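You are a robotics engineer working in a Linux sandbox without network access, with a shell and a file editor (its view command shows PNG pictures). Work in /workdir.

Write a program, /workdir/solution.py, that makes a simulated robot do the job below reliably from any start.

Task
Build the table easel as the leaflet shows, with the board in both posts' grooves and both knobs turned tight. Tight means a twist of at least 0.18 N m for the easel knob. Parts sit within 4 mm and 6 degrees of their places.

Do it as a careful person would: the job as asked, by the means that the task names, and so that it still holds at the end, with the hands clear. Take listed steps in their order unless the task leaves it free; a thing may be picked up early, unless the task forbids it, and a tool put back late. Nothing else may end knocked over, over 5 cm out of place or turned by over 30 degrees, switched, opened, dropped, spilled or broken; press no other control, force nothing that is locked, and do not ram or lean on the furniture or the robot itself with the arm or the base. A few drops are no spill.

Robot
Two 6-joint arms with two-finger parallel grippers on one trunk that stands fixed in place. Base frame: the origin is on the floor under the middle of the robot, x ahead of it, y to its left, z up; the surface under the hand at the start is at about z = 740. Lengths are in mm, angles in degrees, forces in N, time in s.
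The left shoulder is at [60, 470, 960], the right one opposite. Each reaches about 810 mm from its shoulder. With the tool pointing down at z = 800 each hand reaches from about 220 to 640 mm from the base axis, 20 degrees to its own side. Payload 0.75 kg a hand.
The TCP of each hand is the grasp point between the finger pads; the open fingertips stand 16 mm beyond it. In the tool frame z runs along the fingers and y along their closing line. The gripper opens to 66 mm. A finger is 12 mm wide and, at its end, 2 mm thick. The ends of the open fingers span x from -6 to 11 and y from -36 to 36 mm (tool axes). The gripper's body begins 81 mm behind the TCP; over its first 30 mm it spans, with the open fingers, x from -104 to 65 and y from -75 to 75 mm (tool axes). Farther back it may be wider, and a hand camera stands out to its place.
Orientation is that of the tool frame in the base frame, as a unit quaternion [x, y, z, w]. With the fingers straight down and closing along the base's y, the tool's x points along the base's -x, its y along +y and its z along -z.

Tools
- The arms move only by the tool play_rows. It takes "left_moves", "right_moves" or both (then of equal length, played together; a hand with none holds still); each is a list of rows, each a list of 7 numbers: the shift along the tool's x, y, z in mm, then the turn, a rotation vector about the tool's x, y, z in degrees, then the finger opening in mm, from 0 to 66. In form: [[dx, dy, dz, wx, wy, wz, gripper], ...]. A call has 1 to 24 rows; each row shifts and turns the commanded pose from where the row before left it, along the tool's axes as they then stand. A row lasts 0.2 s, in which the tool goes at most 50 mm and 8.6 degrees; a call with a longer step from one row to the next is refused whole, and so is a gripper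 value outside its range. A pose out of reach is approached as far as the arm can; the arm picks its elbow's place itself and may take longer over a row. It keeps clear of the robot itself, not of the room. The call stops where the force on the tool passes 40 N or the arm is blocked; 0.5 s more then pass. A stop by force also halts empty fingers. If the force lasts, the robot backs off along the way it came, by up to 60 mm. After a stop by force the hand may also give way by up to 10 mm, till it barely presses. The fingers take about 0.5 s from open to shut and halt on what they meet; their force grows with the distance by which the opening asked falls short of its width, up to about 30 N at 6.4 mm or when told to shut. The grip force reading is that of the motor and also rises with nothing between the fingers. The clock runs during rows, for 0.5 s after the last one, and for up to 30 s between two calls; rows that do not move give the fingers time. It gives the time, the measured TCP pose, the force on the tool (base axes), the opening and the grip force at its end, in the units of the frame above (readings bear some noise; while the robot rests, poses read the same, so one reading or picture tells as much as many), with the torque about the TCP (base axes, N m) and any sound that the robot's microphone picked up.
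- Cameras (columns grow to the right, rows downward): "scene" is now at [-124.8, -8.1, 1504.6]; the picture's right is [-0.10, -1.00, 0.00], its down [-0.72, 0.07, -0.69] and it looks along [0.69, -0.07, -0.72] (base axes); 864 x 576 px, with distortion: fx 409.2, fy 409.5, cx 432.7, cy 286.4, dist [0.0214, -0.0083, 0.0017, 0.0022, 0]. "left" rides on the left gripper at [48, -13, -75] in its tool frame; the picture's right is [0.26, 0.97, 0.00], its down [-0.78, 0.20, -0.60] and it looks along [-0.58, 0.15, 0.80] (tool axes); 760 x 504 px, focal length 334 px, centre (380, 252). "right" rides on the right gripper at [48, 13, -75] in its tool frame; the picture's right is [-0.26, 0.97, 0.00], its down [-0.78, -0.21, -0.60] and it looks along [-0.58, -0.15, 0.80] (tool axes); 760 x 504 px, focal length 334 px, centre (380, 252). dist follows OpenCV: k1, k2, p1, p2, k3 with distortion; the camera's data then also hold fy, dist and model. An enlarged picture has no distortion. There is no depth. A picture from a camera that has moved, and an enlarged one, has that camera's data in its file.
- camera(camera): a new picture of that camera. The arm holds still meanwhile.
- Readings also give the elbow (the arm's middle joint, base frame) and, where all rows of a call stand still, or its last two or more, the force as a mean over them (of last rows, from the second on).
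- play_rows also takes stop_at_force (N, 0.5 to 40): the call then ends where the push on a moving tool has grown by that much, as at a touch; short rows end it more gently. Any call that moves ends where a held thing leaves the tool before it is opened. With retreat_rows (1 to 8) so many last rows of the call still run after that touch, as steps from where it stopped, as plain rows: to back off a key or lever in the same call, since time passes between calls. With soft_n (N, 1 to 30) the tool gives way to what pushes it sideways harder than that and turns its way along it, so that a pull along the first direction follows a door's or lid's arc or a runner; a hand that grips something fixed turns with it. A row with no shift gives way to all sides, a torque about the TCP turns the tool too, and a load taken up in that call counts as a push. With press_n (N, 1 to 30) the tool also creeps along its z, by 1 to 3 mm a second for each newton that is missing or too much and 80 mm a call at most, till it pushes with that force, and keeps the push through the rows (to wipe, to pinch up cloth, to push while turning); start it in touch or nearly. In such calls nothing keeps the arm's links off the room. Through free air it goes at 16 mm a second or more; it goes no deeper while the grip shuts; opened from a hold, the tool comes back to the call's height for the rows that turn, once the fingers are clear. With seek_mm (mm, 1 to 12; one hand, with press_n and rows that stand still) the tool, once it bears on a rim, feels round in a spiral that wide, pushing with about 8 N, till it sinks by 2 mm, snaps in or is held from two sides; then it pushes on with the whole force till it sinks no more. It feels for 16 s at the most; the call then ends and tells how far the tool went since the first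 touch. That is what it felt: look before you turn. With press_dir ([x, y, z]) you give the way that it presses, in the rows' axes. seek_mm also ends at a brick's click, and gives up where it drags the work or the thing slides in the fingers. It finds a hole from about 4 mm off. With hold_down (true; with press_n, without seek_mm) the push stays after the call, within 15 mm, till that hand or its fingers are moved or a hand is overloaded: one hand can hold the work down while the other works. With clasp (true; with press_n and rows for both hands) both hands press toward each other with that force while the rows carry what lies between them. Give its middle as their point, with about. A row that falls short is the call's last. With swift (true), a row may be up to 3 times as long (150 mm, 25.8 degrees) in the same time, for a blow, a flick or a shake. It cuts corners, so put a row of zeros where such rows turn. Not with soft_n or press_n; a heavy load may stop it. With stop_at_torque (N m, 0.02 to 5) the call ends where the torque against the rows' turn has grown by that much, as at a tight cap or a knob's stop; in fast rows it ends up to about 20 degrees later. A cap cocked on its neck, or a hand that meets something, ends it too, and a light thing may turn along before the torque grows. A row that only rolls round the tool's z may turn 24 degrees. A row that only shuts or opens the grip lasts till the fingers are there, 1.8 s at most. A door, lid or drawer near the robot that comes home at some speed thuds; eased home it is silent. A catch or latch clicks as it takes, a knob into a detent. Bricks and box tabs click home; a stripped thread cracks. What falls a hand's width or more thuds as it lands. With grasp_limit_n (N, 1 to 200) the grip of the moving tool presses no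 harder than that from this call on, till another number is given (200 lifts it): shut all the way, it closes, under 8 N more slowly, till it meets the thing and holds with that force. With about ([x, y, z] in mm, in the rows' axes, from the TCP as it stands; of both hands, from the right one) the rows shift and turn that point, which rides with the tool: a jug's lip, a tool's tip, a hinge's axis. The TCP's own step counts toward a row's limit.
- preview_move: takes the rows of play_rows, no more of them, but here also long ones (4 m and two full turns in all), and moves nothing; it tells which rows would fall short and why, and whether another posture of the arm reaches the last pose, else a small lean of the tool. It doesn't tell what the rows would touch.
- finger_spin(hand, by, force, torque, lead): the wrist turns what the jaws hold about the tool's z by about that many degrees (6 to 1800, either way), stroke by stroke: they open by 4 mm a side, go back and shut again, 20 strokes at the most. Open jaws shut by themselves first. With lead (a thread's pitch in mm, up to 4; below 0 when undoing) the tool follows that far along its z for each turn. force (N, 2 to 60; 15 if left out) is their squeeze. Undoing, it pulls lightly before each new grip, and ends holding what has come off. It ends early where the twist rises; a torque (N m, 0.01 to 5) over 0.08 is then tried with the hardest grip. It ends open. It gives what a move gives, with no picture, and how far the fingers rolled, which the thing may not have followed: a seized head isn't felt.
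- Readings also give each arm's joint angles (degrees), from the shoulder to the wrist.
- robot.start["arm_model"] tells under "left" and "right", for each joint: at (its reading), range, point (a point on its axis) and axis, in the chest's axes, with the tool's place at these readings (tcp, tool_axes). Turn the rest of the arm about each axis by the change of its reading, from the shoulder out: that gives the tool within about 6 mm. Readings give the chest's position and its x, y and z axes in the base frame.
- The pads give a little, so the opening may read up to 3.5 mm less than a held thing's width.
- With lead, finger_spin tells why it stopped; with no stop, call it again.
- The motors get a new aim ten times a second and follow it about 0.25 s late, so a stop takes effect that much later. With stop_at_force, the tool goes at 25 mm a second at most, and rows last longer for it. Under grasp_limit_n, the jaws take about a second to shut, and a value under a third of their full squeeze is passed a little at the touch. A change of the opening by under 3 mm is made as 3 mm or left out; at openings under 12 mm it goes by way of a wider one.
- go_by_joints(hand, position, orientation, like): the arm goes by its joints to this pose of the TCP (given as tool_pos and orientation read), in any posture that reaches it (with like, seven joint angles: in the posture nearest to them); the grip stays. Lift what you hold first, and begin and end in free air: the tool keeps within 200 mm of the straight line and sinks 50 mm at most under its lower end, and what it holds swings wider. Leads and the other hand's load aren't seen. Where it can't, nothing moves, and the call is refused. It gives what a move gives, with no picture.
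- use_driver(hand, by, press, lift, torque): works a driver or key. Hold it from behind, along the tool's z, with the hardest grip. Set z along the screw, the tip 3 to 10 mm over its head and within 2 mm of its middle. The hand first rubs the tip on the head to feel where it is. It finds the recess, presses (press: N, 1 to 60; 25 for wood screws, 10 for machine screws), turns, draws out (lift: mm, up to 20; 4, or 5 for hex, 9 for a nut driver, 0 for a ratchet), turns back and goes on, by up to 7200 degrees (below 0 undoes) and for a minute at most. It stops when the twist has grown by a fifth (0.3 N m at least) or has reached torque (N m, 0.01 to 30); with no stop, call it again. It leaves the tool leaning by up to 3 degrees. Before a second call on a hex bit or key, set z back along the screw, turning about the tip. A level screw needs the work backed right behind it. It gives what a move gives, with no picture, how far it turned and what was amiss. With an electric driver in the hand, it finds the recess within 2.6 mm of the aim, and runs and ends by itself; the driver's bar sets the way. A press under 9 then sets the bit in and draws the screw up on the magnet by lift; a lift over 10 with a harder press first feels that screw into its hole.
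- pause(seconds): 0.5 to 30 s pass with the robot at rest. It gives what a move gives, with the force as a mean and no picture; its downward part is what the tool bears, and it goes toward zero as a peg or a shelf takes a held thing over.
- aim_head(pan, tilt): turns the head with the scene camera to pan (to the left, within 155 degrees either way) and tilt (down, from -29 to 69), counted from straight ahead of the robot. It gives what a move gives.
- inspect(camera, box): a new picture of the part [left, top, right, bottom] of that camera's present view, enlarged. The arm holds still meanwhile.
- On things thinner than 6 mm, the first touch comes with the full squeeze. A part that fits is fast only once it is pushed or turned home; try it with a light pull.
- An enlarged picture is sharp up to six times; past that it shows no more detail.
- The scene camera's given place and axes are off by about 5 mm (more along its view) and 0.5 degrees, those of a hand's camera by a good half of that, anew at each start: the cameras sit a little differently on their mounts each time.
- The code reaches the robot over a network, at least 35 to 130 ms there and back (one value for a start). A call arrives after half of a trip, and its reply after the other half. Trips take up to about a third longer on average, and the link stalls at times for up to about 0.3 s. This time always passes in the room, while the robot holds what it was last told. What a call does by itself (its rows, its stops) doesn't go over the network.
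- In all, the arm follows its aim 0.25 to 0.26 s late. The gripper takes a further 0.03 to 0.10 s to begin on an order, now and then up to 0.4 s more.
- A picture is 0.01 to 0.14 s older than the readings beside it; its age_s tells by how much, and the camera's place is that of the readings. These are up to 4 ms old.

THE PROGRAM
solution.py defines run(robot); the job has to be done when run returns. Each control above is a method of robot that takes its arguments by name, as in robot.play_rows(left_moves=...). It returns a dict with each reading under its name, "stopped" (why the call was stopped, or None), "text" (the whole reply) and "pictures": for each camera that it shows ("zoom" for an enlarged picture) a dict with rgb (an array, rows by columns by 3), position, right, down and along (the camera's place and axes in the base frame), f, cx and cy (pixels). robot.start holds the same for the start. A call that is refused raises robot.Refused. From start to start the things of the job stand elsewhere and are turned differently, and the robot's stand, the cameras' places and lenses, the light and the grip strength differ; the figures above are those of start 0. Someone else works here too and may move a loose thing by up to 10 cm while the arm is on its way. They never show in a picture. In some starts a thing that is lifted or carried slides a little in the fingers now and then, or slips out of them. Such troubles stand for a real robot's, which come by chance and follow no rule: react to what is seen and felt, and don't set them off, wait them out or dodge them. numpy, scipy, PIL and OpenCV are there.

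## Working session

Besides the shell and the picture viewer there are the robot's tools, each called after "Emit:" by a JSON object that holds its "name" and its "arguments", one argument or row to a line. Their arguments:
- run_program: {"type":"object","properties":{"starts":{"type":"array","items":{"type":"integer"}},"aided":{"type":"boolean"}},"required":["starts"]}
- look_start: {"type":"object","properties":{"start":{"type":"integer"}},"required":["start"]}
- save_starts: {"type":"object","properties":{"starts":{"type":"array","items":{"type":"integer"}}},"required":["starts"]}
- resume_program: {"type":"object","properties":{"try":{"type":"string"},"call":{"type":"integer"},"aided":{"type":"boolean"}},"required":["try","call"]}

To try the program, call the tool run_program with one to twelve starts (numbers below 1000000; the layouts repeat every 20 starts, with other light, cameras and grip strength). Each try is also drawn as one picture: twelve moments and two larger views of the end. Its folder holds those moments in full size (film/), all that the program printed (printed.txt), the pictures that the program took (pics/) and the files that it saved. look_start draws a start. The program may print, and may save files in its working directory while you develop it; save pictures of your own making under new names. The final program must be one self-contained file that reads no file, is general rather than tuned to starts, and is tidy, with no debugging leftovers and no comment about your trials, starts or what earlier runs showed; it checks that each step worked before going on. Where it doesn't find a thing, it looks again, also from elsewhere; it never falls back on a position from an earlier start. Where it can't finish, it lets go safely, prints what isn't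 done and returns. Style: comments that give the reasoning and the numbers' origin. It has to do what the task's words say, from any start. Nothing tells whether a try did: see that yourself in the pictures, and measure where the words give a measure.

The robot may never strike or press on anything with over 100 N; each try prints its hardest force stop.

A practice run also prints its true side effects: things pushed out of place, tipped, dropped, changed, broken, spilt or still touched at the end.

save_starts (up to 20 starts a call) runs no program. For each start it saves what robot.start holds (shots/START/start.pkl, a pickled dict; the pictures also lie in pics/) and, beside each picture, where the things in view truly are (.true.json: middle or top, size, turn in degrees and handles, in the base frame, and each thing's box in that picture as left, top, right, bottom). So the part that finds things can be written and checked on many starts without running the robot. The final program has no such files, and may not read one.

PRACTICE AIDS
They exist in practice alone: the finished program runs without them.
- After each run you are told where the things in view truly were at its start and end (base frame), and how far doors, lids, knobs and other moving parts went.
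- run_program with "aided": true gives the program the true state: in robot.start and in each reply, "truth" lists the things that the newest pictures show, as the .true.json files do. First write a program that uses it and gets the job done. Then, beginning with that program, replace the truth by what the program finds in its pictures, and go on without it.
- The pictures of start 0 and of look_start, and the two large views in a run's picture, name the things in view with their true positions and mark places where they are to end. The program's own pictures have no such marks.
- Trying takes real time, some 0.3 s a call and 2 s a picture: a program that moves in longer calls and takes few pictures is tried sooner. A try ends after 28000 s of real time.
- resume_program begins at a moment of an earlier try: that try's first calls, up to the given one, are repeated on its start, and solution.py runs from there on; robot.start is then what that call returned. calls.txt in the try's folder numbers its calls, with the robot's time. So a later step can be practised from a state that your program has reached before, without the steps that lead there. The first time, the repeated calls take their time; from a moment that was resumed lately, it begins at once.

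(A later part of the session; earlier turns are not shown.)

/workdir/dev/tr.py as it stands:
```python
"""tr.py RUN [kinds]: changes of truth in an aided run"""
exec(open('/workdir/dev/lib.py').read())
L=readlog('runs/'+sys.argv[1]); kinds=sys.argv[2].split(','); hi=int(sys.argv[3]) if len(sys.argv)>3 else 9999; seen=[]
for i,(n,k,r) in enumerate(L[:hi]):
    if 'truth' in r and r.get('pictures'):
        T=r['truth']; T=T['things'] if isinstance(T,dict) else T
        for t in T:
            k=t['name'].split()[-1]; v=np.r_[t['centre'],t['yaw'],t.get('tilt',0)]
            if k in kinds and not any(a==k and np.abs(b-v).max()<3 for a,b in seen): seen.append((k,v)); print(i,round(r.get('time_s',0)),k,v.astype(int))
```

```bash
cd /workdir; cat src/70_plan.py
```

```text
# ---------------------------------------------------------------------------
# Planning: room to move, ways between postures, and the choice of hand and grasp.
# ---------------------------------------------------------------------------

STANDOFF = 40.0     # from here the fingers go straight in
HOVER = 14.0        # a part is first held this far over the rim that it is to enter
SPIN_STANDOFF = 28.0        # over the knobs the arms have little height to spare
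STROKE = 155.0      # the wrist rolls from this far back to this far on
TIGHT = 1.0         # the least clearance that a plan may have
# A square foot has 0.5 mm of play in its hole, less than the arm can be aimed to. Tilted, its lowest corner dips
# into the hole from 3 mm off, is drawn into the hole's corner, and stays there while the part is set upright.
# Each step: mm along the diagonal past the hole's corner, mm over the rim, share of the tilt.
CORNER_FIRST = ((-5, 5, 1), (-5, 2, 1), (-5, -2.8, 1), (5, -2.8, 1), (5, -5, 0.55), (5, -7.5, 0.2), (2, -12, 0))
FEET = dict(post=(11, 11, 0), fork=(17, 6, 0))
# The play of a part in its place, as shifts and turns along the base's axes. A post leans by the play of its foot
# over the socket's depth, and takes board, rail and knobs along. Heights have a mm more for the pictures' errors.
PLAY = dict(fork=(0.6, 0.6, 1, 3, 3, 2), post=(0.6, 0.6, 1.3, 2.2, 2.2, 2.5), roll=(3, 2, 1.3, 180, 0.6, 1),
            board=(2, 1.5, 1.3, 2.2, 0.6, 0.8), rail=(6, 6, 1.3, 2.5, 0.6, 3), knob=(6, 6, 1.3, 4, 4, 180),
            cup=(1, 1, 1.3, 1.5, 1.5, 180))
# The turns about its own axes after which a part lies just as well.
SPINS = dict(fork=turns(Z, 2), post=turns(Z, 4), rail=turns(X, 2), cup=turns(Z, 16), knob=turns(Z, 12))
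# The table, and the robot's own platform, which ends 115 mm ahead of the shoulders.
FURNITURE = Body("furniture", block_shape(cuboid((150, 900), (-900, 900), (TABLE - 60, TABLE)),
                                          cuboid((-300, 175), (-620, 620), (TABLE, 836))))
WALL_SHAPE = block_shape(cuboid((0, 300), (-700, 700), (TABLE, TABLE + 290)))


def clearance(movers, obstacles, enough=30.0):
    """The least distance between two lists of (shape, pose), or `enough` if that is less."""
    least = enough
    for shape, where in movers:
        centre = apply(where, shape.middle)
        for other, there in obstacles:
            if np.linalg.norm(centre - apply(there, other.middle)) > shape.radius + other.radius + least:
                continue
            relative = inverse(there) @ where
            for a, b, t in ((shape, other, relative), (other, shape, inverse(relative))):
                points, near = apply(t, a.skin), apply(t, a.middle)
                for solid in b.solids:
                    if solid.distance(near) < a.radius + least:
                        least = min(least, solid.distance(points).min())
    return least


def hand_at(arm, tool, opening):
    return [(arm.tool.shape, tool)] + [(f.shape, tool @ shift(0, s * opening / 2)) for f, s in zip(arm.fingers, (-1, 1))]


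def limbs_at(arm, q):
    return [(limb.shape, where) for limb, where in zip(arm.limbs, arm.limb_poses(q))]


def strain(q):
    """What speaks against a posture: a straight elbow or wrist, where small moves take large turns,
    and joints near their stops."""
    to_stop = np.minimum(q - JOINT_LOW, JOINT_HIGH - q).min()
    return 12 * ramp(q[2], 50, 20) ** 2 + 14 * ramp(abs(q[4]), 28, 6) ** 2 + 6 * ramp(to_stop, 20, 3) + abs(q[3]) / 45


def pinches(kind):
    """Where a part may be gripped: (point, closing axis, width, what speaks against it), in its own axes."""
    if kind == "fork":
        return ([((0, 0, z), X, 34, abs(z - 46) / 5) for z in (12, 26, 38, 46, 54)]
                + [((0, 0, z), Y, 12, 1 + abs(z - 42) / 5) for z in (34, 42)])
    if kind == "post":      # near the middle its weight twists it least; the top is for a hand from above
        return [((0, 0, z), axis, 22, max((z - 95) / 25, (100 - z) / 8) + against)
                for z in (65, 100, 112, 124, 136, 148, 160) for axis, against in ((Y, 0), (X, 1))]
    if kind == "rail":
        return [((x, 0, 0), axis, width, abs(x) / 6) for x in (-40, -15, 0, 15, 40) for axis, width in ((Y, 24), (Z, 12))]
    if kind == "roll":
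        return [((0, 0, z), t[:3, 0], 42, abs(z) / 4) for z in (-30, -12, 0, 12, 30) for t in turns(Z, 24)[:12]]
    if kind == "cup":
        return [((0, 0, z), t[:3, 0], 44, abs(z - 38) / 8) for z in (38, 44) for t in turns(Z, 16)[:8]]
    if kind == "knob":
        return [((0, 0, KNOB_GRIP), t[:3, 1], 33, 0) for t in turns(Z, 12)[:6]]


class Grasp:
    """The tool's pose in a part's frame, with the fingers closing along `axis` on `point`."""

    def __init__(self, point, axis, approach, width, cost=0.0, spare=14, leeway=2.0):
        self.local = frame(approach, np.cross(axis, approach), point) @ shift(*-PINCH)
        self.point, self.axis, self.width, self.cost = np.array(point, float), axis, width, cost
        self.opening, self.leeway = min(width + spare, 66), leeway
        self.standoff, self.extra_rise = STANDOFF, 0

    def holds(self, opening):
        """The pads give by 3.5 mm at most."""
        return opening > max(1.0, self.width - 4.5)

    def fits(self, opening):
        """Wider than this, the fingers have caught something else too. `leeway` is for a part taken askew."""
        return self.holds(opening) and opening < self.width + self.leeway

    def approach(self, where):
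        """The tool's poses from the standoff to the grasp on a part at this pose."""
        return [where @ self.local @ shift(0, 0, -back) for back in (self.standoff, STANDOFF / 2, 0)]


class Scoop(Grasp):
    """The board lies on ribs, and the hand is too wide to take it level. So the hand, wide open and sloping
    as little as it can, slides its lower finger under a long edge. That finger lifts the edge as it closes."""
    BITE = 18.0       # of the board between the fingers: at a slope of 30 degrees that fills the gap under it

    def __init__(self, edge, offset, skew, side, slope):
        inward = turn(Y, skew)[:3, :3] @ (-edge * Z)
        self.rim = np.array([offset, 0, edge * BOARD_HEIGHT / 2])
        super().__init__(self.rim + inward * (self.BITE - FINGER_TIP + PINCH[2]), side * Y, inward, 4,
                         abs(offset) / 6 + abs(skew) / 10 + (slope - 22) / 1.5, spare=62, leeway=8)
        self.edge, self.slope = edge, slope
        self.extra_rise = BOARD_HEIGHT * np.sin(np.radians(slope)) - self.opening / 2

    def approach(self, where):
        """Down to the floor before the edge, and in under it."""
        out, rim = where[:3, 2] * self.edge, apply(where, self.rim)
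        tool = turn(np.cross(out, Z), self.slope, rim) @ where @ self.local
        # The board is 4 mm thick, and at the bite the finger's face has fallen back by 1.5 mm.
        under = shift(0, 0, -1.5) @ tool @ shift(0, np.sign(tool[2, 1]) * (self.opening / 2 + 1.5))
        before = shift(*(self.BITE + 8) * out) @ under
        return [shift(0, 0, STANDOFF) @ before, before, under]


def grasps(kind, where, spare=14):
    """The grasps with the fingers closing as level as can be, and not from below, on a part at this pose.
    The fingers open by `spare` mm more than it is wide. On a thin part they are raised to keep 1.5 mm off the floor."""
    if kind == "board":
        return [Scoop(*choice) for choice in
                itertools.product((-1, 1), range(-28, 29, 14), range(-45, 46, 9), (-1, 1), (24, 27, 30, 33, 37))]
    found = []
    up = where[2, :3]
    floor = (SHAPES[kind].corners @ up).min()
    level = max(0.14, min(abs(axis @ up) for _, axis, _, _ in pinches(kind)) + 0.02)
    for point, axis, width, cost in pinches(kind):
        if abs(axis @ up) < level:
            steepest = -unit(up - axis * (axis @ up))
            for tilt, side in itertools.product(range(-90, 91, 5 if kind == "fork" else 10), (-1, 1)):
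                approach = turn(axis, tilt)[:3, :3] @ steepest
                below = (FINGER_TIP - PINCH[2]) * np.cos(np.radians(tilt)) + 5 * abs(np.sin(np.radians(tilt)))
                lift = max(0, floor + 1.5 + below - up @ point)
                found.append(Grasp(point + lift * up, side * axis, approach, width, cost + lift / 3 + abs(tilt) / 40,
                                   min(spare, 12) if kind == "fork" else spare))
                # A post taken end-on reaches deep into the hand, which has to start from beyond it.
                x, _, z = apply(inverse(found[-1].local), SHAPES[kind].skin).T
                found[-1].standoff = max(STANDOFF, FINGER_TIP + 12 - z[np.abs(x - PINCH[0]) < 22].min(initial=0))
    return found


def spin_pose(knob, x):
    """The tool's pose for spinning a knob. The pads' middle lies 3.5 mm off the wrist's axis; 1.5 mm of that
    are granted to them, lest they squeeze the knob out, and the soft arm follows the wobble."""
    return frame(-Z, x, apply(knob.pose, (0, 0, KNOB_GRIP))) @ shift(-1.5, 0, -PINCH[2])


class Goal:
    """A place for a part: its pose in `parent`, how far it slides in from above, the points that go in first,
    the turns that leave it the same, and the goals `under` it."""

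    def __init__(self, title, kind, parent, local, depth, tips=((0, 0, 0),), alike=(np.eye(4),), under=()):
        self.title, self.kind, self.parent, self.local = title, kind, parent, local
        self.depth, self.alike, self.under = depth, alike, under
        self.tips = np.array(tips, float)
        self.hover = depth + (STUD_LENGTH + 8 if kind == "board" else HOVER)     # the board comes in over the studs
        self.bite = min(3, depth / 2)       # so deep in, a part has surely passed the rim
        self.seated, self.tight, self.turns = None, kind != "knob", 0.0

    @property
    def part(self):
        """What has been seen to sit here."""
        return self.seated if self.seated and self.seated.seat is self and not self.seated.guesses else None

    @property
    def done(self):
        return bool(self.part and self.tight)

    def supports(self):
        return [goal.part for goal in self.under if goal.part] or [self.parent]

    def bounds(self, where):
        """For a part near this pose: its place in the base's frame, and its play. A knob may be anywhere on its thread."""
        play = np.array(PLAY[self.kind], float)
        thread = THREAD_LENGTH * np.eye(6)[2] * (self.kind == "knob" and self.depth > 0)
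        return inverse(self.parent.pose) @ self.nearest(where), -play - thread, play

    def pivot(self, anchor):
        return apply(inverse(anchor) @ self.local, self.tips.mean(0))

    def met_by(self, part, base):
        anchor, low, high = self.bounds(part.pose)
        step = difference(inverse(base.pose) @ part.pose, anchor, self.pivot(anchor))
        return np.all((step > low - 1) & (step < high + 1))

    def seat(self, part, base):
        part.attach(base)
        part.seat, part.bounds, self.seated = self, self.bounds(part.pose), part
        part.allow(0.25, 0.3, self.pivot(part.bounds[0]))
        part.confine()
        for tip in self.tips_of(part.pose) if self.kind in ("rail", "knob") and self.depth else ():
            post = min(self.parent.posts(), key=lambda post: np.linalg.norm(middle(post) - tip), default=None)
            if post:
                part.ties.append((apply(inverse(part.pose), tip), post, apply(inverse(post.pose), tip) * Z))
                post.loosen(0, 1)

    def resting(self, where):
        """The pose that a part takes when it is let go near `where`."""
        return self.nearest(where)

    def poses(self):
        place = self.parent.pose @ self.local
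        return [place @ same for same in self.alike]

    def nearest(self, where):
        """The pose here that is most like `where`; a round part keeps its spin."""
        end = max(self.poses(), key=lambda end: np.sum(end[:3, :3] * where[:3, :3]))
        return end @ turn(Z, rotvec(inverse(end) @ where)[2]) if self.kind in ("roll", "cup", "knob") else end

    def marks(self):
        """Where the tips belong."""
        return apply(self.parent.pose @ self.local, self.tips)

    def tips_of(self, where):
        """Where they are on a part at this pose."""
        return apply(where @ inverse(self.nearest(where)), self.marks())

    def miss(self, where):
        return self.tips_of(where) - self.marks()


class Berth(Goal):
    """A spot where a part is put down for the time being. Let go there, it sinks into the pose `rest`."""

    def __init__(self, kind, where, rest=None, alike=(np.eye(4),)):
        super().__init__("tray", kind, FURNITURE, where, 0, [SHAPES[kind].middle], alike)
        self.rest = rest

    def supports(self):
        return []

    def seat(self, part, base):
        part.lay()

    def resting(self, where):
        return self.nearest(where) if self.rest is None else self.rest


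Taking = namedtuple("Taking", "cost arm grasp posture room")       # `room` is worked out only when it is called
Plan = namedtuple("Plan", "cost arm part grasp start goal end arrival")


class Planner:
    def __init__(self, room):
        self.room = room
        self.lot = np.random.default_rng(0)
        self.whim = 0.0     # how much chance adds to a plan's cost, so that what failed isn't just repeated
        self.barred = []    # arms and postures to which no way was found; they count against later plans

    def obstacles(self, arm, without=()):
        """Beyond the trays stands the leaflet, 265 mm high; a wall there keeps the hands off it."""
        far = max((corners(tray)[:, 0].max() for tray in self.room.all("tray")), default=WORK_AREA[1][0] - 150)
        wall = (WALL_SHAPE, shift(far + 15))
        others = [body for other in self.room.arms if other is not arm for body in other.bodies]
        return [wall] + placed(body for body in self.room.things + others + [FURNITURE] if body not in without)

    def ways(self, goals):
        """Ways to a posture for each of some arms, in the order in which they go. One may bar the other's way,
        so both orders are tried; as a rule the hand nearer the robot has to come first and leave last."""
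        arms = sorted(goals, key=lambda arm: arm.model(goals[arm])[0, 3] - arm.tool.pose[0, 3])
        for order in itertools.permutations(arms):
            ways = []
            with contextlib.suppress(Trouble):
                for arm in order:
                    ways.append((arm, self.way(arm, goals[arm], [(other, way[-1]) for other, way in ways])))
                return ways
        raise Trouble(f"no free way for the {' and '.join(arm.hand for arm in arms)} arm")

    def way(self, arm, goal, moved=()):
        """Postures through which the arm gets to `goal` by its joints. Where it can't go straight, it is
        raised at the shoulder or folded at the elbow on the way; failing that, detours are drawn by lot.
        The way keeps 25 mm from everything. Its ends have less, and it leaves them as steeply as it can.
< truncated lines 280-316 >
...       a, b = [arm.q, *out][-1], [goal, *back][-1]
            middles = [[]] + [vias for lift in lifts for vias in ([a + lift], [b + lift], [a + lift, b + lift])]
            middles += [[a + u, (a + b) / 2 + lifts[-1] + self.lot.normal(0, (15, 10, 15, 30, 25, 30)), b + v]
                        for u, v in self.lot.choice(lifts, (8, 2))]
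            detours += [[arm.q, *out, *vias, *back, goal] for vias in middles]
        detours.sort(key=lambda path: np.abs(np.diff(path, axis=0)).sum() + 25 * len(path))
        for paths in (detours[:80], detours[80:]):
            for steepness, path in itertools.product(((8, 0.5), (25, 0.25), (120, 0.25)), paths):
                if all(free(a, b, *steepness) for a, b in zip(path, path[1:])):
                    return path[1:]
        self.barred.append((arm, goal))
        raise Trouble(f"no free way for the {arm.hand} arm")

    def reach(self, arm, tools):
        """The least strain with which the arm goes through these poses, and its posture at the first."""
        best = (np.inf, None)
        for q in arm.postures(tools[0], 4):
            path = arm.trace(tools, q, 4)
            if path and np.abs(np.diff(path, axis=0)).max() < 45:
                barred = sum(other is arm and np.abs(q - posture).max() < 12 for other, posture in self.barred)
                best = min(best, (max(map(strain, path)) + 6 * barred, q), key=lambda b: b[0])
        return best

    def room_for(self, arm, q, tools, opening, obstacles):
        """Clearance of the hand on a run of poses. The fingertips are well known and may come nearer."""
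        least, path = np.inf, arm.trace(tools, q)
        if path is None:
            return -np.inf
        for tool, q in zip(tools, path):
            hand = hand_at(arm, tool, opening)
            least = min(least, clearance(hand[:1] + limbs_at(arm, q), obstacles, 14) - 4, clearance(hand[1:], obstacles, 8) + 2)
            if least < TIGHT - 3:
                break
        return least

    def unseen(self, arm, tool, points):
        """The share of these points that lie outside the picture of the hand's camera."""
        x, y, z = apply(inverse(tool @ arm.camera.local), points).T
        return np.mean((np.abs(x) > 1.05 * z) | (np.abs(y) > 0.7 * z))

    def screened(self, arm, tool, opening, points):
        """The share of the room round these points that the hand hides from the head's camera."""
        around = np.vstack([point + extrude(circle(8, count=6), 0, 8) for point in points])
        return hidden(around, self.room.whole.pose[:3, 3], hand_at(arm, tool, opening)).mean()

    def over(self, arm, goal, tool):
        """The tool's pose that holds a part over its place. A board that has swung in the fingers
        may put that out of reach; it then leans toward the robot about its lower edge."""
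        above = shift(0, 0, goal.hover) @ tool
        if goal.kind != "board" or not goal.depth or not arm.held:
            return above
        edge = goal.parent.pose[:3, 0], goal.marks().mean(0) + goal.hover * Z
        leaning = {lean: turn(edge[0], lean, edge[1]) @ above for lean in (0, 5, 10)}
        return leaning[min(leaning, key=lambda lean: lean + min(map(strain, arm.postures(leaning[lean], 4)), default=np.inf))]

    def setting(self, arm, goal, grasp, tool):
        """The tool's poses from over the goal down to it and back off it."""
        heights = (goal.depth + 6, goal.depth / 2) if goal.kind == "board" else (goal.depth / 2,)
        return [self.over(arm, goal, tool), *[shift(0, 0, height) @ tool for height in heights], tool,
                tool @ shift(0, 0, -grasp.standoff / 2), tool @ shift(0, 0, -grasp.standoff)]

    def retreat(self, arm, far):
        """The roomiest way to back the open fingers off what they held: along them, rising more or less."""
        here, obstacles, options = arm.tool.pose, self.obstacles(arm), []
        for back, up in itertools.product((far, 0.6 * far, 0.25 * far), (0, 12, 25, 45)):
            tools = [shift(0, 0, up * share) @ here @ shift(0, 0, -back * share) for share in (0.3, 0.6, 1)]
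            if back + up >= 0.6 * far and arm.trace(tools, arm.q, 2):
                least = np.mean([self.room_for(arm, arm.q, [tool], arm.opening, obstacles) for tool in tools])
                options.append((min(least, 5) + (back - up / 3) / 15, tools[-1]))
        return max(options, key=lambda option: option[0], default=(0, here))[1]

    def leaning(self, arm, goal, signs, tilt):
        """The tool's poses that bring a square foot into its hole by one corner, and that corner in the tool's axes."""
        rim = shift(0, 0, goal.depth) @ goal.nearest(arm.held.pose)
        corner, out = apply(rim, np.multiply(FEET[goal.kind], signs)), rim[:3, :3] @ unit(signs)
        upright = rim @ inverse(arm.held.local)
        return ([shift(*along * out + up * Z) @ turn(np.cross(Z, out), share * tilt, corner) @ upright
                 for along, up, share in CORNER_FIRST], apply(inverse(upright), corner))

    def leanings(self, arm, goal):
        """The corners and tilts that the arm has reach and room for, the easiest first."""
        found, obstacles = [], self.obstacles(arm, [arm.held])
        for signs in itertools.product((-1, 1), (-1, 1), [0]) if goal.kind in FEET and goal.depth else ():
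            for tilt in (20, 14):
                tools = self.leaning(arm, goal, signs, tilt)[0]
                path = arm.trace(tools, arm.q, 3)
                if path and self.room_for(arm, arm.q, tools, arm.opening, obstacles) > TIGHT:
                    found.append((max(map(strain, path)) + np.abs(path[0] - arm.q).max() / 8 - tilt, signs, tilt))
                    break
        return [choice[1:] for choice in sorted(found)]

    def takings(self, part, start, rise, options):
        """Those of these grasps with which a hand can take a part from the pose `start` and lift it so far."""
        found = []
        for arm, grasp in itertools.product(self.room.arms, options):
            tools = grasp.approach(start)
            tools.append(shift(0, 0, rise + grasp.extra_rise) @ tools[-1])
            cost, q = self.reach(arm, tools)
            if q is not None:
                room = functools.cache(functools.partial(self.room_to_take, arm, q, tools, grasp, part))
                found.append(Taking(grasp.cost + cost, arm, grasp, q, room))
        return found

    def room_to_take(self, arm, q, tools, grasp, part):
        """The fingers have to pass the part itself too, and a tray's rim mustn't lie between them and it."""
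        obstacles = self.obstacles(arm, [part])
        if clearance(hand_at(arm, grasp.local, grasp.opening), [(part.shape, np.eye(4))]) < 2.5:
            return -np.inf
        shut = [] if isinstance(grasp, Scoop) else hand_at(arm, tools[2], grasp.width + 2)[1:]
        return min(self.room_for(arm, q, tools, grasp.opening, obstacles), clearance(shut, obstacles, 8) + 2)

    def transfer(self, part, takings, goal):
        """The best plan to bring a part to a goal after one of these takings."""
        plans, tried, rooms, held = [], {}, {}, bool(self.room.holder(part))
        for taking, end in itertools.product(takings, goal.poses()):
            arm, tool = taking.arm, end @ taking.grasp.local
            if tool[2, 2] < 0.1 + 0.3 * held:
                key = arm, (tool.round(1) + 0).tobytes()    # on a round part many grasps and turns come to the same
                if key not in tried:
                    cost, q = self.reach(arm, self.setting(arm, goal, taking.grasp, tool))
                    tried[key] = cost + 4 * self.unseen(arm, tool, goal.marks()), q
                cost, q = tried[key]
                if q is not None:
                    cost += taking.cost + self.whim * self.lot.random()
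                    plans.append((Plan(cost, arm, part, taking.grasp, taking.posture, goal, end, q), taking, key))
        best = None
        needed = TIGHT - 3 * held       # once the part is in the hand, the margins may be used up
        for plan, taking, key in sorted(plans, key=lambda entry: entry[0].cost):
            if best and plan.cost >= best.cost:
                break
            arm, grasp = plan.arm, plan.grasp
            tool = plan.end @ grasp.local
            if key not in rooms and taking.room() > needed:
                tools = self.setting(arm, goal, grasp, tool)
                rooms[key] = self.room_for(arm, plan.arrival, tools, grasp.opening, self.obstacles(arm, [part]))
            if rooms.get(key, -np.inf) > needed and (least := min(rooms[key], taking.room())) > needed:
                screened = self.screened(arm, shift(0, 0, goal.depth + 6) @ tool, grasp.width, goal.marks() + goal.depth * Z)
                plan = plan._replace(cost=plan.cost + 6 * ramp(least, 8, TIGHT) ** 2 + 3 * screened)
                best = min(best or plan, plan, key=lambda plan: plan.cost)
        return best

    def delivery(self, arm, goal):
        """The plan for a part as it now lies in the hand."""
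        arm.grasp.local = inverse(arm.held.local)
        return self.transfer(arm.held, [Taking(0, arm, arm.grasp, arm.q, lambda: np.inf)], goal)

    def berths(self, part, lying=False):
        """Free spots on the trays, the nearest first and 100 mm apart, where a part can rest as it was delivered,
        or a round one `lying` on its side, turned in any way. The board needs its ribs, and the roll its cradle."""
        if part.name not in SPINS:
            return []
        others = placed(thing for thing in self.room.things if thing is not part)
        rest = resting(part.shape, turn(Y, 90) if lying else RESTS[part.name][0][1][0])
        headings = turns(Z, 8) if lying or part.name not in ("cup", "knob") else [np.eye(4)]
        spots = [tray.pose @ shift(x, y, TRAY_FLOOR - TABLE) for tray in self.room.all("tray")
                 for x in range(-120, 121, 30) for y in range(-90, 91, 30)]
        spots.sort(key=lambda spot: gap(spot, part.pose)[0])
        found = []
        for spin in headings:
            taken = []
            for where in (spot @ spin @ rest for spot in spots):
                if (all(gap(where, other)[0] > 100 for other in taken)
                        and clearance([(part.shape, shift(0, 0, 13) @ where)], others, 13) > 12):
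                    taken.append(where)
            found += taken[:4]
        found.sort(key=lambda where: gap(where, part.pose, part.shape.middle)[0])
        return [Berth(part.name, where, alike=SPINS[part.name]) for where in found]

    def spinning(self, knob):
        """The arm that best reaches a knob from straight above, and its posture there with the wrist wound back."""
        options = []
        for arm in self.room.arms:
            tools = [shift(0, 0, up) @ spin_pose(knob, -X) for up in (SPIN_STANDOFF, 0)]
            cost, q = self.reach(arm, tools)
            if q is not None:
                options.append((cost, arm, np.r_[q[:5], -STROKE]))
        if not options:
            raise Trouble("no hand reaches the knob from above")
        return min(options, key=lambda option: option[0])[1:]

    def wall_run(self, arm, wall, path, within, back):
        """The tool's poses that hold a wall of the base along its path, after and before one 40 mm off it.
        The hand leans `back` from the posts by about so many degrees, and further to keep its wrist `within` so many
        mm of the shoulder: freely along the wall, since the pads pivot on it, and a little across it, since they taper."""
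        along, across = np.radians(list(itertools.product(range(-50, 51, 2), range(-10, 11, 2)))).T
        leaning = unit(np.outer(np.tan(along), np.cross(wall.axis, Z)) + np.outer(np.tan(across), wall.axis) - Z)
        tools, liked = [], np.radians(back) * np.cross(wall.axis, Z)[1]
        for where in path:
            spot, ways = apply(where, wall.point), leaning @ where[:3, :3].T
            far = np.linalg.norm(spot - (WRIST_TO_TCP + PINCH[2]) * ways - shoulder(arm.side), axis=1) - within
            way = ways[np.argmin(np.maximum(far, 0) ** 2 + (60 * (along - liked)) ** 2 + (150 * across) ** 2)]
            tools.append(frame(way, np.cross(where[:3, :3] @ wall.axis, way), spot) @ shift(*-PINCH))
        return [tools[0] @ shift(0, 0, -STANDOFF), *tools, tools[-1] @ shift(0, 0, -STANDOFF)]

    def drag(self, base, path):
        """For each arm a grasp on the wall between a cup's recess and the base's edge, and its poses and
        postures along the path; None if the hands can't both follow it. Where they come and go,
        each arm needs more room beside the other than while both hold on."""
        pairs, load = [], [part for part in self.room.things if part.parent is base]
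        for sides in ((-1, 1), (1, -1)):
            choices = [[], []]
            for arm, side, options in zip(self.room.arms, sides, choices):
                obstacles = self.obstacles(arm, [base, *load])
                walls = (((side * 114.5, CUP_Y, -8), X, 21), ((side * CUP_X, -80.5, -8), Y, 11))
                for (point, axis, width), flip, within, back in itertools.product(
                        walls, (-1, 1), (575, 540, 480), (0, 20, 35) if load else [0]):
                    wall = Grasp(point, flip * axis, -Z, width, leeway=8)
                    tools = self.wall_run(arm, wall, path, within, back)
                    cost, q = self.reach(arm, tools)
                    if q is None:
                        continue
                    postures = arm.trace(tools, q)
                    loads = [[(part.shape, where @ part.local) for part in load] for where in (path[0], *path, path[-1])]
                    if all(self.room_for(arm, q, [tool], wall.opening, obstacles + more) > TIGHT
                           for q, tool, more in zip(postures, tools, loads)):
                        cost += 4 * max(1 + tool[2, 2] for tool in tools) + self.whim * self.lot.random()
                        options.append((cost, wall, tools, postures))
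            pairs += itertools.product(*choices)
        best, last = (np.inf, None), len(path) + 1
        for pair in sorted(pairs, key=lambda pair: pair[0][0] + pair[1][0]):
            cost, least = pair[0][0] + pair[1][0], 30
            for k in (0, last, *range(1, last, 2)):
                if least > 8 and cost + (30 - least) / 4 < best[0]:
                    hands = [hand_at(arm, tools[k], wall.opening) + limbs_at(arm, postures[k])
                             for arm, (_, wall, tools, postures) in zip(self.room.arms, pair)]
                    more = 16 * (k in (0, last))
                    least = clearance(*hands, least + more) - more
            if least > 8 and cost + (30 - least) / 4 < best[0]:
                best = (cost + (30 - least) / 4, [option[1:] for option in pair])
        note("drag", len(path), round(best[0], 1), [(o[0].point, o[2][0].round(), o[2][-1].round()) for o in best[1] or []])
        return best[1]
```

```bash
cd /workdir; cat dev/o1.txt dev/o2.txt | cut -c1-220; for r in 308 316 318; do echo == $r; grep -vE "REFUSED|nudge|rolled|cand" runs/028_start$r/notes.txt | grep -nE "TROUBLE|PLAN|base " | cut -c1-200 | head -50; done
```

```text
0 base [418. -96.] -92 -1-> [345. -47.] fo:l9 fo:l5 ro:r2 po:r6(48s) po:r7>sock,r1 bo:l24 ra:r4 kn:r2,sl56 kn:r0,sr82 cu:l10 cu:l4 shove 169s
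13 base [445. -27.] 8 -1-> [334. -27.] fo:l8 fo:l5 ro:r2 po:r4 po:r7>sock,r1 bo:l18 ra:r4 kn:r3,sl66 kn:r0,sr80 cu:l9>left(72s),r5 cu:l4 shove 189s
4 base [447. -62.] -99 -1-> [341. -12.] fo:l7 fo:l5 ro:r2 po:r4 po:r7>sock,r1 bo:l18 ra:r5 kn:r3,sl68 kn:r0,sr75 cu:l9(47s) cu:l4 shove 125s
5 base [379. -62.] -87 -1-> [355.  -9.] fo:l8 fo:l7 ro:r2 po:r4 po:r7>sock,r1 bo:l19 ra:r5 kn:r4,sl65 kn:r0,sr72 cu:l8 cu:l4 shove 92s
10 base [502.  -8.] 12 -1-> [400.   3.] fo:l10 fo:l5 ro:r3 po:r7 po:r7>sock,r1 bo:l22 ra:r7 kn:r4,sl59 kn:r0,sr56 cu:l5 cu:l4(54s) shove 160s
3 base [393.  -9.] 79 -2-> [349.  -5.] fo:l7 fo:l5 ro:r2 po:r4 po:r5>sock,r1 bo:l17 ra:r5 kn:r4,sl69 kn:r0,sr71 cu:l8 cu:l4 shove 124s
16 base [434.  -1.] -5 -1-> [400.  -3.] fo:l10 fo:l5 ro:r3 po:r6(49s) po:r7>sock(64s),r1 bo:l24 ra:r7 kn:r4,sl57 kn:r0,sr58 cu:l6 cu:l4(56s) shove 234s
18 base [443. -53.] 175 -2-> [403.   1.] fo:l10 fo:l6 ro:r4 po:r7 po:r7>sock,r1 bo:l24 ra:r6 kn:r4,sl57 kn:r0,sr56 cu:l5 cu:l4 shove 85s
11 base [437. -60.] -88 -1-> [351. -46.] fo:l9 fo:l5 ro:r2 po:r4 po:r7>sock,r1 bo:l24 ra:r4 kn:r2,sl55 kn:r0,sr80 cu:l7 cu:l3 shove 100s
14 base [465. -54.] -80 -1-> [343.   1.] fo:l7 fo:l5 ro:r2 po:r4 po:r7>sock,r1 bo:l18 ra:r5 kn:r4,sl72 kn:r0,sr71 cu:l7(40s) cu:l4 shove 103s
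2 base [425. -73.] -85 -1-> [361. -34.] fo:l9 fo:l5 ro:r2 po:r4 po:r7>sock,r1 bo:l23 ra:r4 kn:r3,sl57 kn:r0,sr76 cu:l6(69s) cu:l4(52s) shove 190s
9 base [476.  -2.] -92 -1-> [380.  -2.] fo:l9 fo:l6 ro:r3 po:r5 po:r7>sock,r1 bo:l20 ra:r5 kn:r4,sl62 kn:r0,sr64 cu:l5 cu:l4 shove 83s
1 base [453. -17.] 4 -1-> [343.  -2.] fo:l7 fo:l5 ro:r2 po:r4 po:r6>sock,r1 bo:l16 ra:r5 kn:r3,sl71 kn:r0,sr72 cu:l7(46s) cu:l4 shove 136s
6 base [456.  53.] 0 -2-> [340.  27.] fo:l6 fo:l6 ro:r3 po:r4 po:r6>sock,r1 bo:l16 ra:r5 kn:r4,sl78 kn:r0,sr65 cu:l4 cu:l4(51s) shove 327s
15 base [413.  -6.] -82 -1-> [342.   1.] fo:l7 fo:l5 ro:r2 po:r4 po:r6>sock,r1 bo:l17 ra:r5 kn:r4,sl72 kn:r0,sr71 cu:l7 cu:l4 shove 79s
19 base [438.  47.] -95 -1-> [358.  28.] fo:l6 fo:l6 ro:r4 po:r5 po:r6>sock,r1 bo:l17 ra:r7 kn:r4,sl75 kn:r0,sr60 cu:l4 cu:l4 shove 75s
r1 base [502. -77.] -4 -2-> [381. -47.] fo:l13 fo:l6 ro:r2 po:r6 po:r7>sock,r1 bo:FAIL ra:r5 kn:r3,sl45 kn:r0,sr76 cu:l7 cu:l4 shove 121s
r4 base [462. 104.] 178 -2-> [343.  87.] fo:l6 fo:l6 ro:r6 po:r10 po:r10>sock,r1 bo:l16 ra:r7 kn:r5,sl89 kn:r0,sr42 cu:l4(64s) cu:l4(64s) shove 228s
r5 base [479.  72.] -91 -1-> [356.  68.] fo:l6 fo:l5 ro:r5 po:r13 po:r15>sock,r1 bo:l17 ra:r7 kn:r5,sl85 kn:r0,sr41 cu:l3 cu:l3(59s) shove 158s
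r6 base [383. -15.] 78 -2-> [344.  -7.] fo:l7 fo:l5 ro:r2 po:r4 po:r7>sock,r1 bo:l17 ra:r5 kn:r3,sl73 kn:r0,sr74 cu:l7 cu:l4 shove 113s
r7 base [464.  52.] -5 -1-> [389.  15.] fo:l8 fo:l5 ro:r3 po:r7 po:r7>sock,r1 bo:l19 ra:r6 kn:r4,sl64 kn:r0,sr58 cu:l5 cu:l4 shove 95s
r8 base [ 470. -115.] 82 FAILDRAG -4-> [ 462. -106.] fo:FAIL fo:l14>tray,r10 ro:r2 po:r9>sock,r1 po:r15>tray,r10 bo:FAIL ra:r5 kn:r0,sr79 kn:r1,FAILSPIN cu:l15>tray(41s),NOWAY1,r16 cu:l12>tray,NOWAY1,r12 shove 317s
r9 base [407.  88.] 168 -1-> [333.  60.] fo:l6 fo:l5 ro:r5 po:r7 po:r7>sock,r1 bo:l16 ra:r6 kn:r5,sl90 kn:r0,sr52 cu:l4 cu:l4 shove 94s
r10 base [422.  70.] -178 -1-> [323.  42.] fo:l6 fo:l6 ro:r3 po:r4 po:r7>sock,r1 bo:l17 ra:r5 kn:NOWAY1,NOWAY1,r5,sl87 kn:r0,sr65 cu:l4 cu:l4 shove 87s
r11 base [423.  23.] -86 -1-> [350.  -3.] fo:l7 fo:l5 ro:r2 po:r4 po:r6>sock,r1 bo:l17 ra:r5 kn:r4,sl70 kn:r0,sr72 cu:l6 cu:l4 shove 95s
r12 base [449. -76.] -9 -1-> [384. -68.] fo:l12>left,r2 fo:l10 ro:r2 po:r6 po:r8>sock,r1 bo:FAIL ra:r5 kn:r1,sl32 kn:r0,sr77 cu:l8 cu:l3 shove 130s
r13 base [458.  81.] -100 -1-> [394.  39.] fo:l7 fo:l6 ro:r4 po:r11 po:r10>sock(65s),r1 bo:l17 ra:r7 kn:r5,sl68 kn:r0,sr45 cu:l5 cu:l3(58s) shove 202s
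r14 base [434.  27.] -176 -1-> [353.   8.] fo:l7 fo:l5 ro:r3 po:r4 po:r6>sock,r1 bo:l17 ra:r5 kn:r4,sl68 kn:r0,sr67 cu:l7 cu:l4 shove 103s
r15 base [489. -20.] -178 -1-> [384. -32.] fo:l10 fo:l5 ro:r2 po:r5 po:r8>sock,r1 bo:l26 ra:r5 kn:r4,sl54 kn:r0,sr71 cu:l6(70s) cu:l4(55s) shove 213s
r16 base [402. -81.] 171 -2-> [312. -79.] fo:l10 fo:l5 ro:r2 po:r6 po:r8>sock,r1 bo:l24 ra:r5 kn:r0,sl55 kn:r0,sr95 cu:l9>left(65s),r5 cu:l4 shove 186s
r17 base [376.  17.] -99 -1-> [320.   4.] fo:l6 fo:l6 ro:r2 po:r5 po:r7>sock,r1 bo:l16 ra:r5 kn:r4,sl78 kn:r0,sr74 cu:l6 cu:l4 shove 84s
== 308
3:[10]    twins base [(1026, 1289), (242, 963)] False
47:[80] base [348.23  16.68] -89.9812483440719 wanted [347.63  13.14] -89.99999999990999
50:[83] PLAN right fork -> right fork 6.4 left [-0.   -3.28 46.  ] [-14.  39.  93.  -8.  82. -17.] [-48.  46.  80. -74.  35. 103.]
79:[131] PLAN left fork -> left fork 8.2 left [-0.01 -2.93 46.  ] [-26.  36.  93.  -7.  75. -22.] [-27.  34. 114.  86. -54. -36.]
101:[170] PLAN paper roll -> paper roll 3.6 right [0. 0. 0.] [15. 33. 91.  3. 65. 18.] [ 54.  51.  50.   6.  70. 143.]
126:[213] PLAN left post -> left post 4.3 right [  0.   0. 160.] [  28.   46.   68.   -1.   65. -146.] [  54.   44.   87.  -49.  -54. -144.]
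148:[253] PLAN right post -> socket 7.3 right [  0.   0. 100.] [36. 44. 72. -1. 63. 41.] [ 33.  36. 121. -60. -79.  21.]
193:[327] PLAN right post -> right post 1.2 right [  0.   0. 124.] [ 55.  27.  67.  -0.  85. -35.] [ 55.  28.  78.  -1.  73. 146.]
215:[367] PLAN board -> board 16.5 left [ 5.45  0.   67.31] [-42.  25. 133. -88. -55. 135.] [ -52.   22.   55.  -12.   83. -143.]
224:[384] TROUBLE advance the left arm was stopped: stopped (left hand): the held thing left the tool; the commanded pose is now the measured one 
247:[413] PLAN board -> board 11.0 left [-6.95  0.   68.29] [-50.  25. 134.  87.  74. -55.] [ -49.   14.   70.  -20.   70. -136.]
253:[419] TROUBLE advance the board isn't where it was expected 
257:[424] PLAN board -> board 11.8 left [-8.55  0.   67.31] [-50.  21. 141. -84. -68. 119.] [ -51.   19.   59.  -12.   82. -142.]
263:[430] TROUBLE advance the board isn't where it was expected 
277:[446] TROUBLE advance no hand can bring a board to its place 
280:[449] TROUBLE advance no hand can bring a board to its place 
283:[452] TROUBLE advance no hand can bring a board to its place 
294:[463] TROUBLE advance no hand can bring a board to its place 
297:[466] TROUBLE advance no hand can bring a board to its place 
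== 316
3:[10]    twins base [(1226, 1366), (476, 1049)] False
44:[75] base [402.04   0.12] -89.71833497440416 wanted [401.65   0.  ] -89.99999999990999
47:[78] PLAN right fork -> right fork 10.9 left [ 0.   -3.19 46.  ] [-23.  48.  72. -14.  87. -25.] [-43.  56.  62. -76.  41.  98.]
71:[114] PLAN left fork -> left fork 7.3 left [-0.01 -2.4  46.01] [-34.  43.  76.  -8.  74. -30.] [-23.  45.  99.  80. -63. -38.]
116:[181] PLAN paper roll -> paper roll 3.9 right [0. 0. 0.] [ 10.  26. 102.  -2.  42.  18.] [ 56.  44.  69. -26.  44. -14.]
139:[217] PLAN left post -> left post 7.0 right [  0.   0. 160.] [  22.   52.   56.    1.   72. -151.] [  46.   47.   80.  -56.  -55. -131.]
182:[281] PLAN right post -> socket 7.6 right [  0.   0. 100.] [29. 46. 67.  1. 67. 36.] [ 25.  40. 112. -66. -79.  33.]
221:[342] PLAN right post -> right post 1.2 right [  0.   0. 124.] [ 46.  31.  61.   1.  88. 144.] [ 47.  33.  69.   1.  78. -36.]
243:[381] PLAN board -> board 25.1 left [-22.55   0.    67.31] [-49.  37. 107.  78.  63. 146.] [-45.  35.  31. -19.  94.  39.]
346:[529] TROUBLE advance the board isn't where it was expected 
351:[536] PLAN board -> board 7.3 right [-7.05  0.   68.29] [ 43.  31.  49.  19.  68. 138.] [ 45.  32.  41.  26.  81. 144.]
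356:[541] TROUBLE advance the board lies otherwise than was thought 
359:[545] PLAN board -> board 8.6 left [ 7.05  0.   68.29] [ -39.   27.   70.  -55.   52. -103.] [ -45.   31.   42.  -25.   81. -137.]
365:[555] TROUBLE advance the fingers didn't close on the board 
400:[595] PLAN board -> board 11.2 left [ 7.05  0.   68.29] [ -42.   21.   81.  -58.   56. -110.] [ -45.   31.   42.  -25.   81. -138.]
406:[605] TROUBLE advance the fingers didn't close on the board 
409:[613] PLAN board -> board 11.0 left [ 7.05  0.   68.29] [ -42.   21.   80.  -58.   57. -111.] [ -45.   31.   42.  -26.   82. -137.]
415:[624] TROUBLE advance the fingers didn't close on the board 
419:[633] PLAN board -> board 12.6 left [-6.95  0.   68.29] [ -40.   21.   84.  -62.   59. -107.] [ -44.   28.   48.  -26.   79. -136.]
425:[643] TROUBLE advance the fingers didn't close on the board 
441:[665] PLAN board -> board 12.6 left [-20.95   0.    68.29] [-38.  23.  79. -55.  48. -96.] [ -42.   25.   52.  -26.   78. -134.]
447:[675] TROUBLE advance the fingers didn't close on the board 
452:[685] PLAN board -> board 11.3 left [ 7.05  0.   68.29] [ -42.   24.   77.  -56.   61. -115.] [ -45.   31.   42.  -26.   81. -137.]
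458:[695] TROUBLE advance the fingers didn't close on the board 
== 318
3:[10]    twins base [(1364, 1394), (495, 1045)] False
31:[37] TROUBLE advance the hands can't both reach the base 
43:[40] TROUBLE advance the hands can't both reach the base 
55:[43] TROUBLE advance the hands can't both reach the base 
80:[59] TROUBLE advance the hands can't both reach the base 
92:[62] TROUBLE advance the hands can't both reach the base 
104:[65] TROUBLE advance the hands can't both reach the base 
120:[81] PLAN right fork -> right fork 21.7 left [-0.   -3.28 46.  ] [-20.  51.  68. -16.  92. -23.] [ -78.   59.   53.   60.   65. -101.]
151:[116] TROUBLE advance the hands can't both reach the base 
163:[119] TROUBLE advance the hands can't both reach the base 
175:[122] TROUBLE advance the hands can't both reach the base 
199:[137] TROUBLE advance the hands can't both reach the base 
211:[140] TROUBLE advance the hands can't both reach the base 
223:[143] TROUBLE advance the hands can't both reach the base 
238:[158] TROUBLE advance no hand can bring a fork to its place 
241:[161] TROUBLE advance no hand can bring a fork to its place 
```

```bash
cd /workdir; kill 14046 14048; echo == 308; grep -vE "REFUSED|nudge|rolled|cand" runs/028_start308/notes.txt | sed -n 215,280p | cut -c1-220; python3 dev/tr.py 028_start308 board
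```

```text
== 308
[367] PLAN board -> board 16.5 left [ 5.45  0.   67.31] [-42.  25. 133. -88. -55. 135.] [ -52.   22.   55.  -12.   83. -143.]
[372]       fit   | [ 0.02 -0.32 -0.74 -0.07 -0.16 -0.12] | 0.98 1.00
[372]    twins board [(716, 725)] False
[375]       fit   | [ 0.44 -0.11  0.27 -0.05 -0.08 -0.06] | 1.00 0.94
[376] at grasp [ 0.12 -1.26 -0.36  0.13  0.04 -0.4 ]
[377] closed 5.4 4
[380]       fit   | [ 0.54  0.06  0.53 -0.03 -0.13  0.03] | 1.00 1.00
[380] lifted 3.0 [-2.14 -1.72  2.5   0.87 -0.69  0.1 ]
[384] STOPPED go_by_joints stopped (left hand): the held thing left the tool; the commanded pose is now the measured one
[384] TROUBLE advance the left arm was stopped: stopped (left hand): the held thing left the tool; the commanded pose is now the measured one 
[392]       fit  board 0.01 roll 0.33 | | 0.73
[395]    refind board True [-20.07  11.47  40.37  -1.    -1.77  -1.2 ] free 0.66
[396]    refind roll False [ 4.64 -0.81  1.01 -0.1   0.01 -0.19]  0.21
[396]    lost roll [402.46  18.5  803.34] True
[397]    twins roll [(-188, 210)] False
[398]    twins roll [(-680, 66)] False
[399]    twins roll [(-334, 154)] False
[400]    twins roll [(-857, 0)] False
[401]    twins roll [(-805, 20)] False
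[402]    twins roll [(-533, 93)] False
[403]    twins roll [(-748, 37)] False
[404]    twins roll [(-856, 2)] False
[405]    twins roll [(-683, 65)] False
[406]    twins roll [(-799, 0)] False
[407]    twins roll [(-850, 0)] False
[408]    twins roll [(-700, 31)] False
[409]    twins roll [(-721, 44)] False
[410]    twins roll [(-785, 5)] False
[411]    twins roll [(-323, 160)] False
[412]    twins roll [(-297, 163)] False
[413]    twins roll [(-342, 26)] False
[413] CHECKPOINT
[413] PLAN board -> board 11.0 left [-6.95  0.   68.29] [-50.  25. 134.  87.  74. -55.] [ -49.   14.   70.  -20.   70. -136.]
[418]       fit adrift board 0.10 cup 0.65 | [ 0.39  0.8   0.86  0.04 -0.12 -0.06] | 0.19 0.78
[419]    relocate: things have moved 0.45
[419]       fit astray board 0.10 cup 0.65 | [ 0.39  0.8   0.86  0.04 -0.12 -0.06] | 0.19 0.78
[419]    refind board False [ 1.91 -1.28 -1.    1.22  0.6   1.23]  0.09
[419]       fit  board 0.10 | [ 0.5   1.17  1.    0.06 -0.11 -0.09] | 0.18 0.77
[419] TROUBLE advance the board isn't where it was expected 
[423]       fit  board 0.50 | | 0.81
[424]    refind board True [-2.5  -1.52  2.46 -0.21 -0.15 -0.24]  0.54
[424] CHECKPOINT
[424] PLAN board -> board 11.8 left [-8.55  0.   67.31] [-50.  21. 141. -84. -68. 119.] [ -51.   19.   59.  -12.   82. -142.]
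[429]       fit adrift board 0.13 | [ 0.61  0.15  0.85  0.03 -0.12 -0.11] | 0.18 0.84
[430]    relocate: things have moved 0.51
[430]       fit astray board 0.13 | [ 0.61  0.15  0.85  0.03 -0.12 -0.11] | 0.18 0.84
[430]    refind board False [ 3.43 -0.09 -1.42  1.03  1.56  1.16]  0.15
[430]       fit  board 0.15 | [ 0.67  0.16  1.03  0.04 -0.18 -0.16] | 0.20 0.84
[430] TROUBLE advance the board isn't where it was expected 
[435]       fit  board 0.46 cup 0.51 | | 0.80
[436]    refind board True [-2.62 -2.5   3.14  0.26  0.34  0.27]  0.54
[437]    refind cup True [ 6.59  1.54  0.01  0.01 -0.02 -0.21]  0.98
[437] CHECKPOINT
[438]       fit  board 0.55 | | 0.86
[439]    refind board True [-3.31 -0.67  2.27 -0.85 -0.83 -0.73] free 0.55
[441]    twins board [(554, 554)] False
[442]    twins rail [(505, 508)] False
[443]    twins cup [(246, 248)] False
[444]    twins cup [(234, 244)] False
[445]    twins knob [(125, 125)] False
[446]    twins knob [(95, 104)] False
[446] CHECKPOINT
[446] TROUBLE advance no hand can bring a board to its place 
[449]       fit  roll 0.64 | | 0.90
[449] CHECKPOINT
[449] TROUBLE advance no hand can bring a board to its place 
0 0 board [494 393 758 -85   0]
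379 0 board [509 395 817 -85  39]
392 0 board [577 134 742  -4 180]
```

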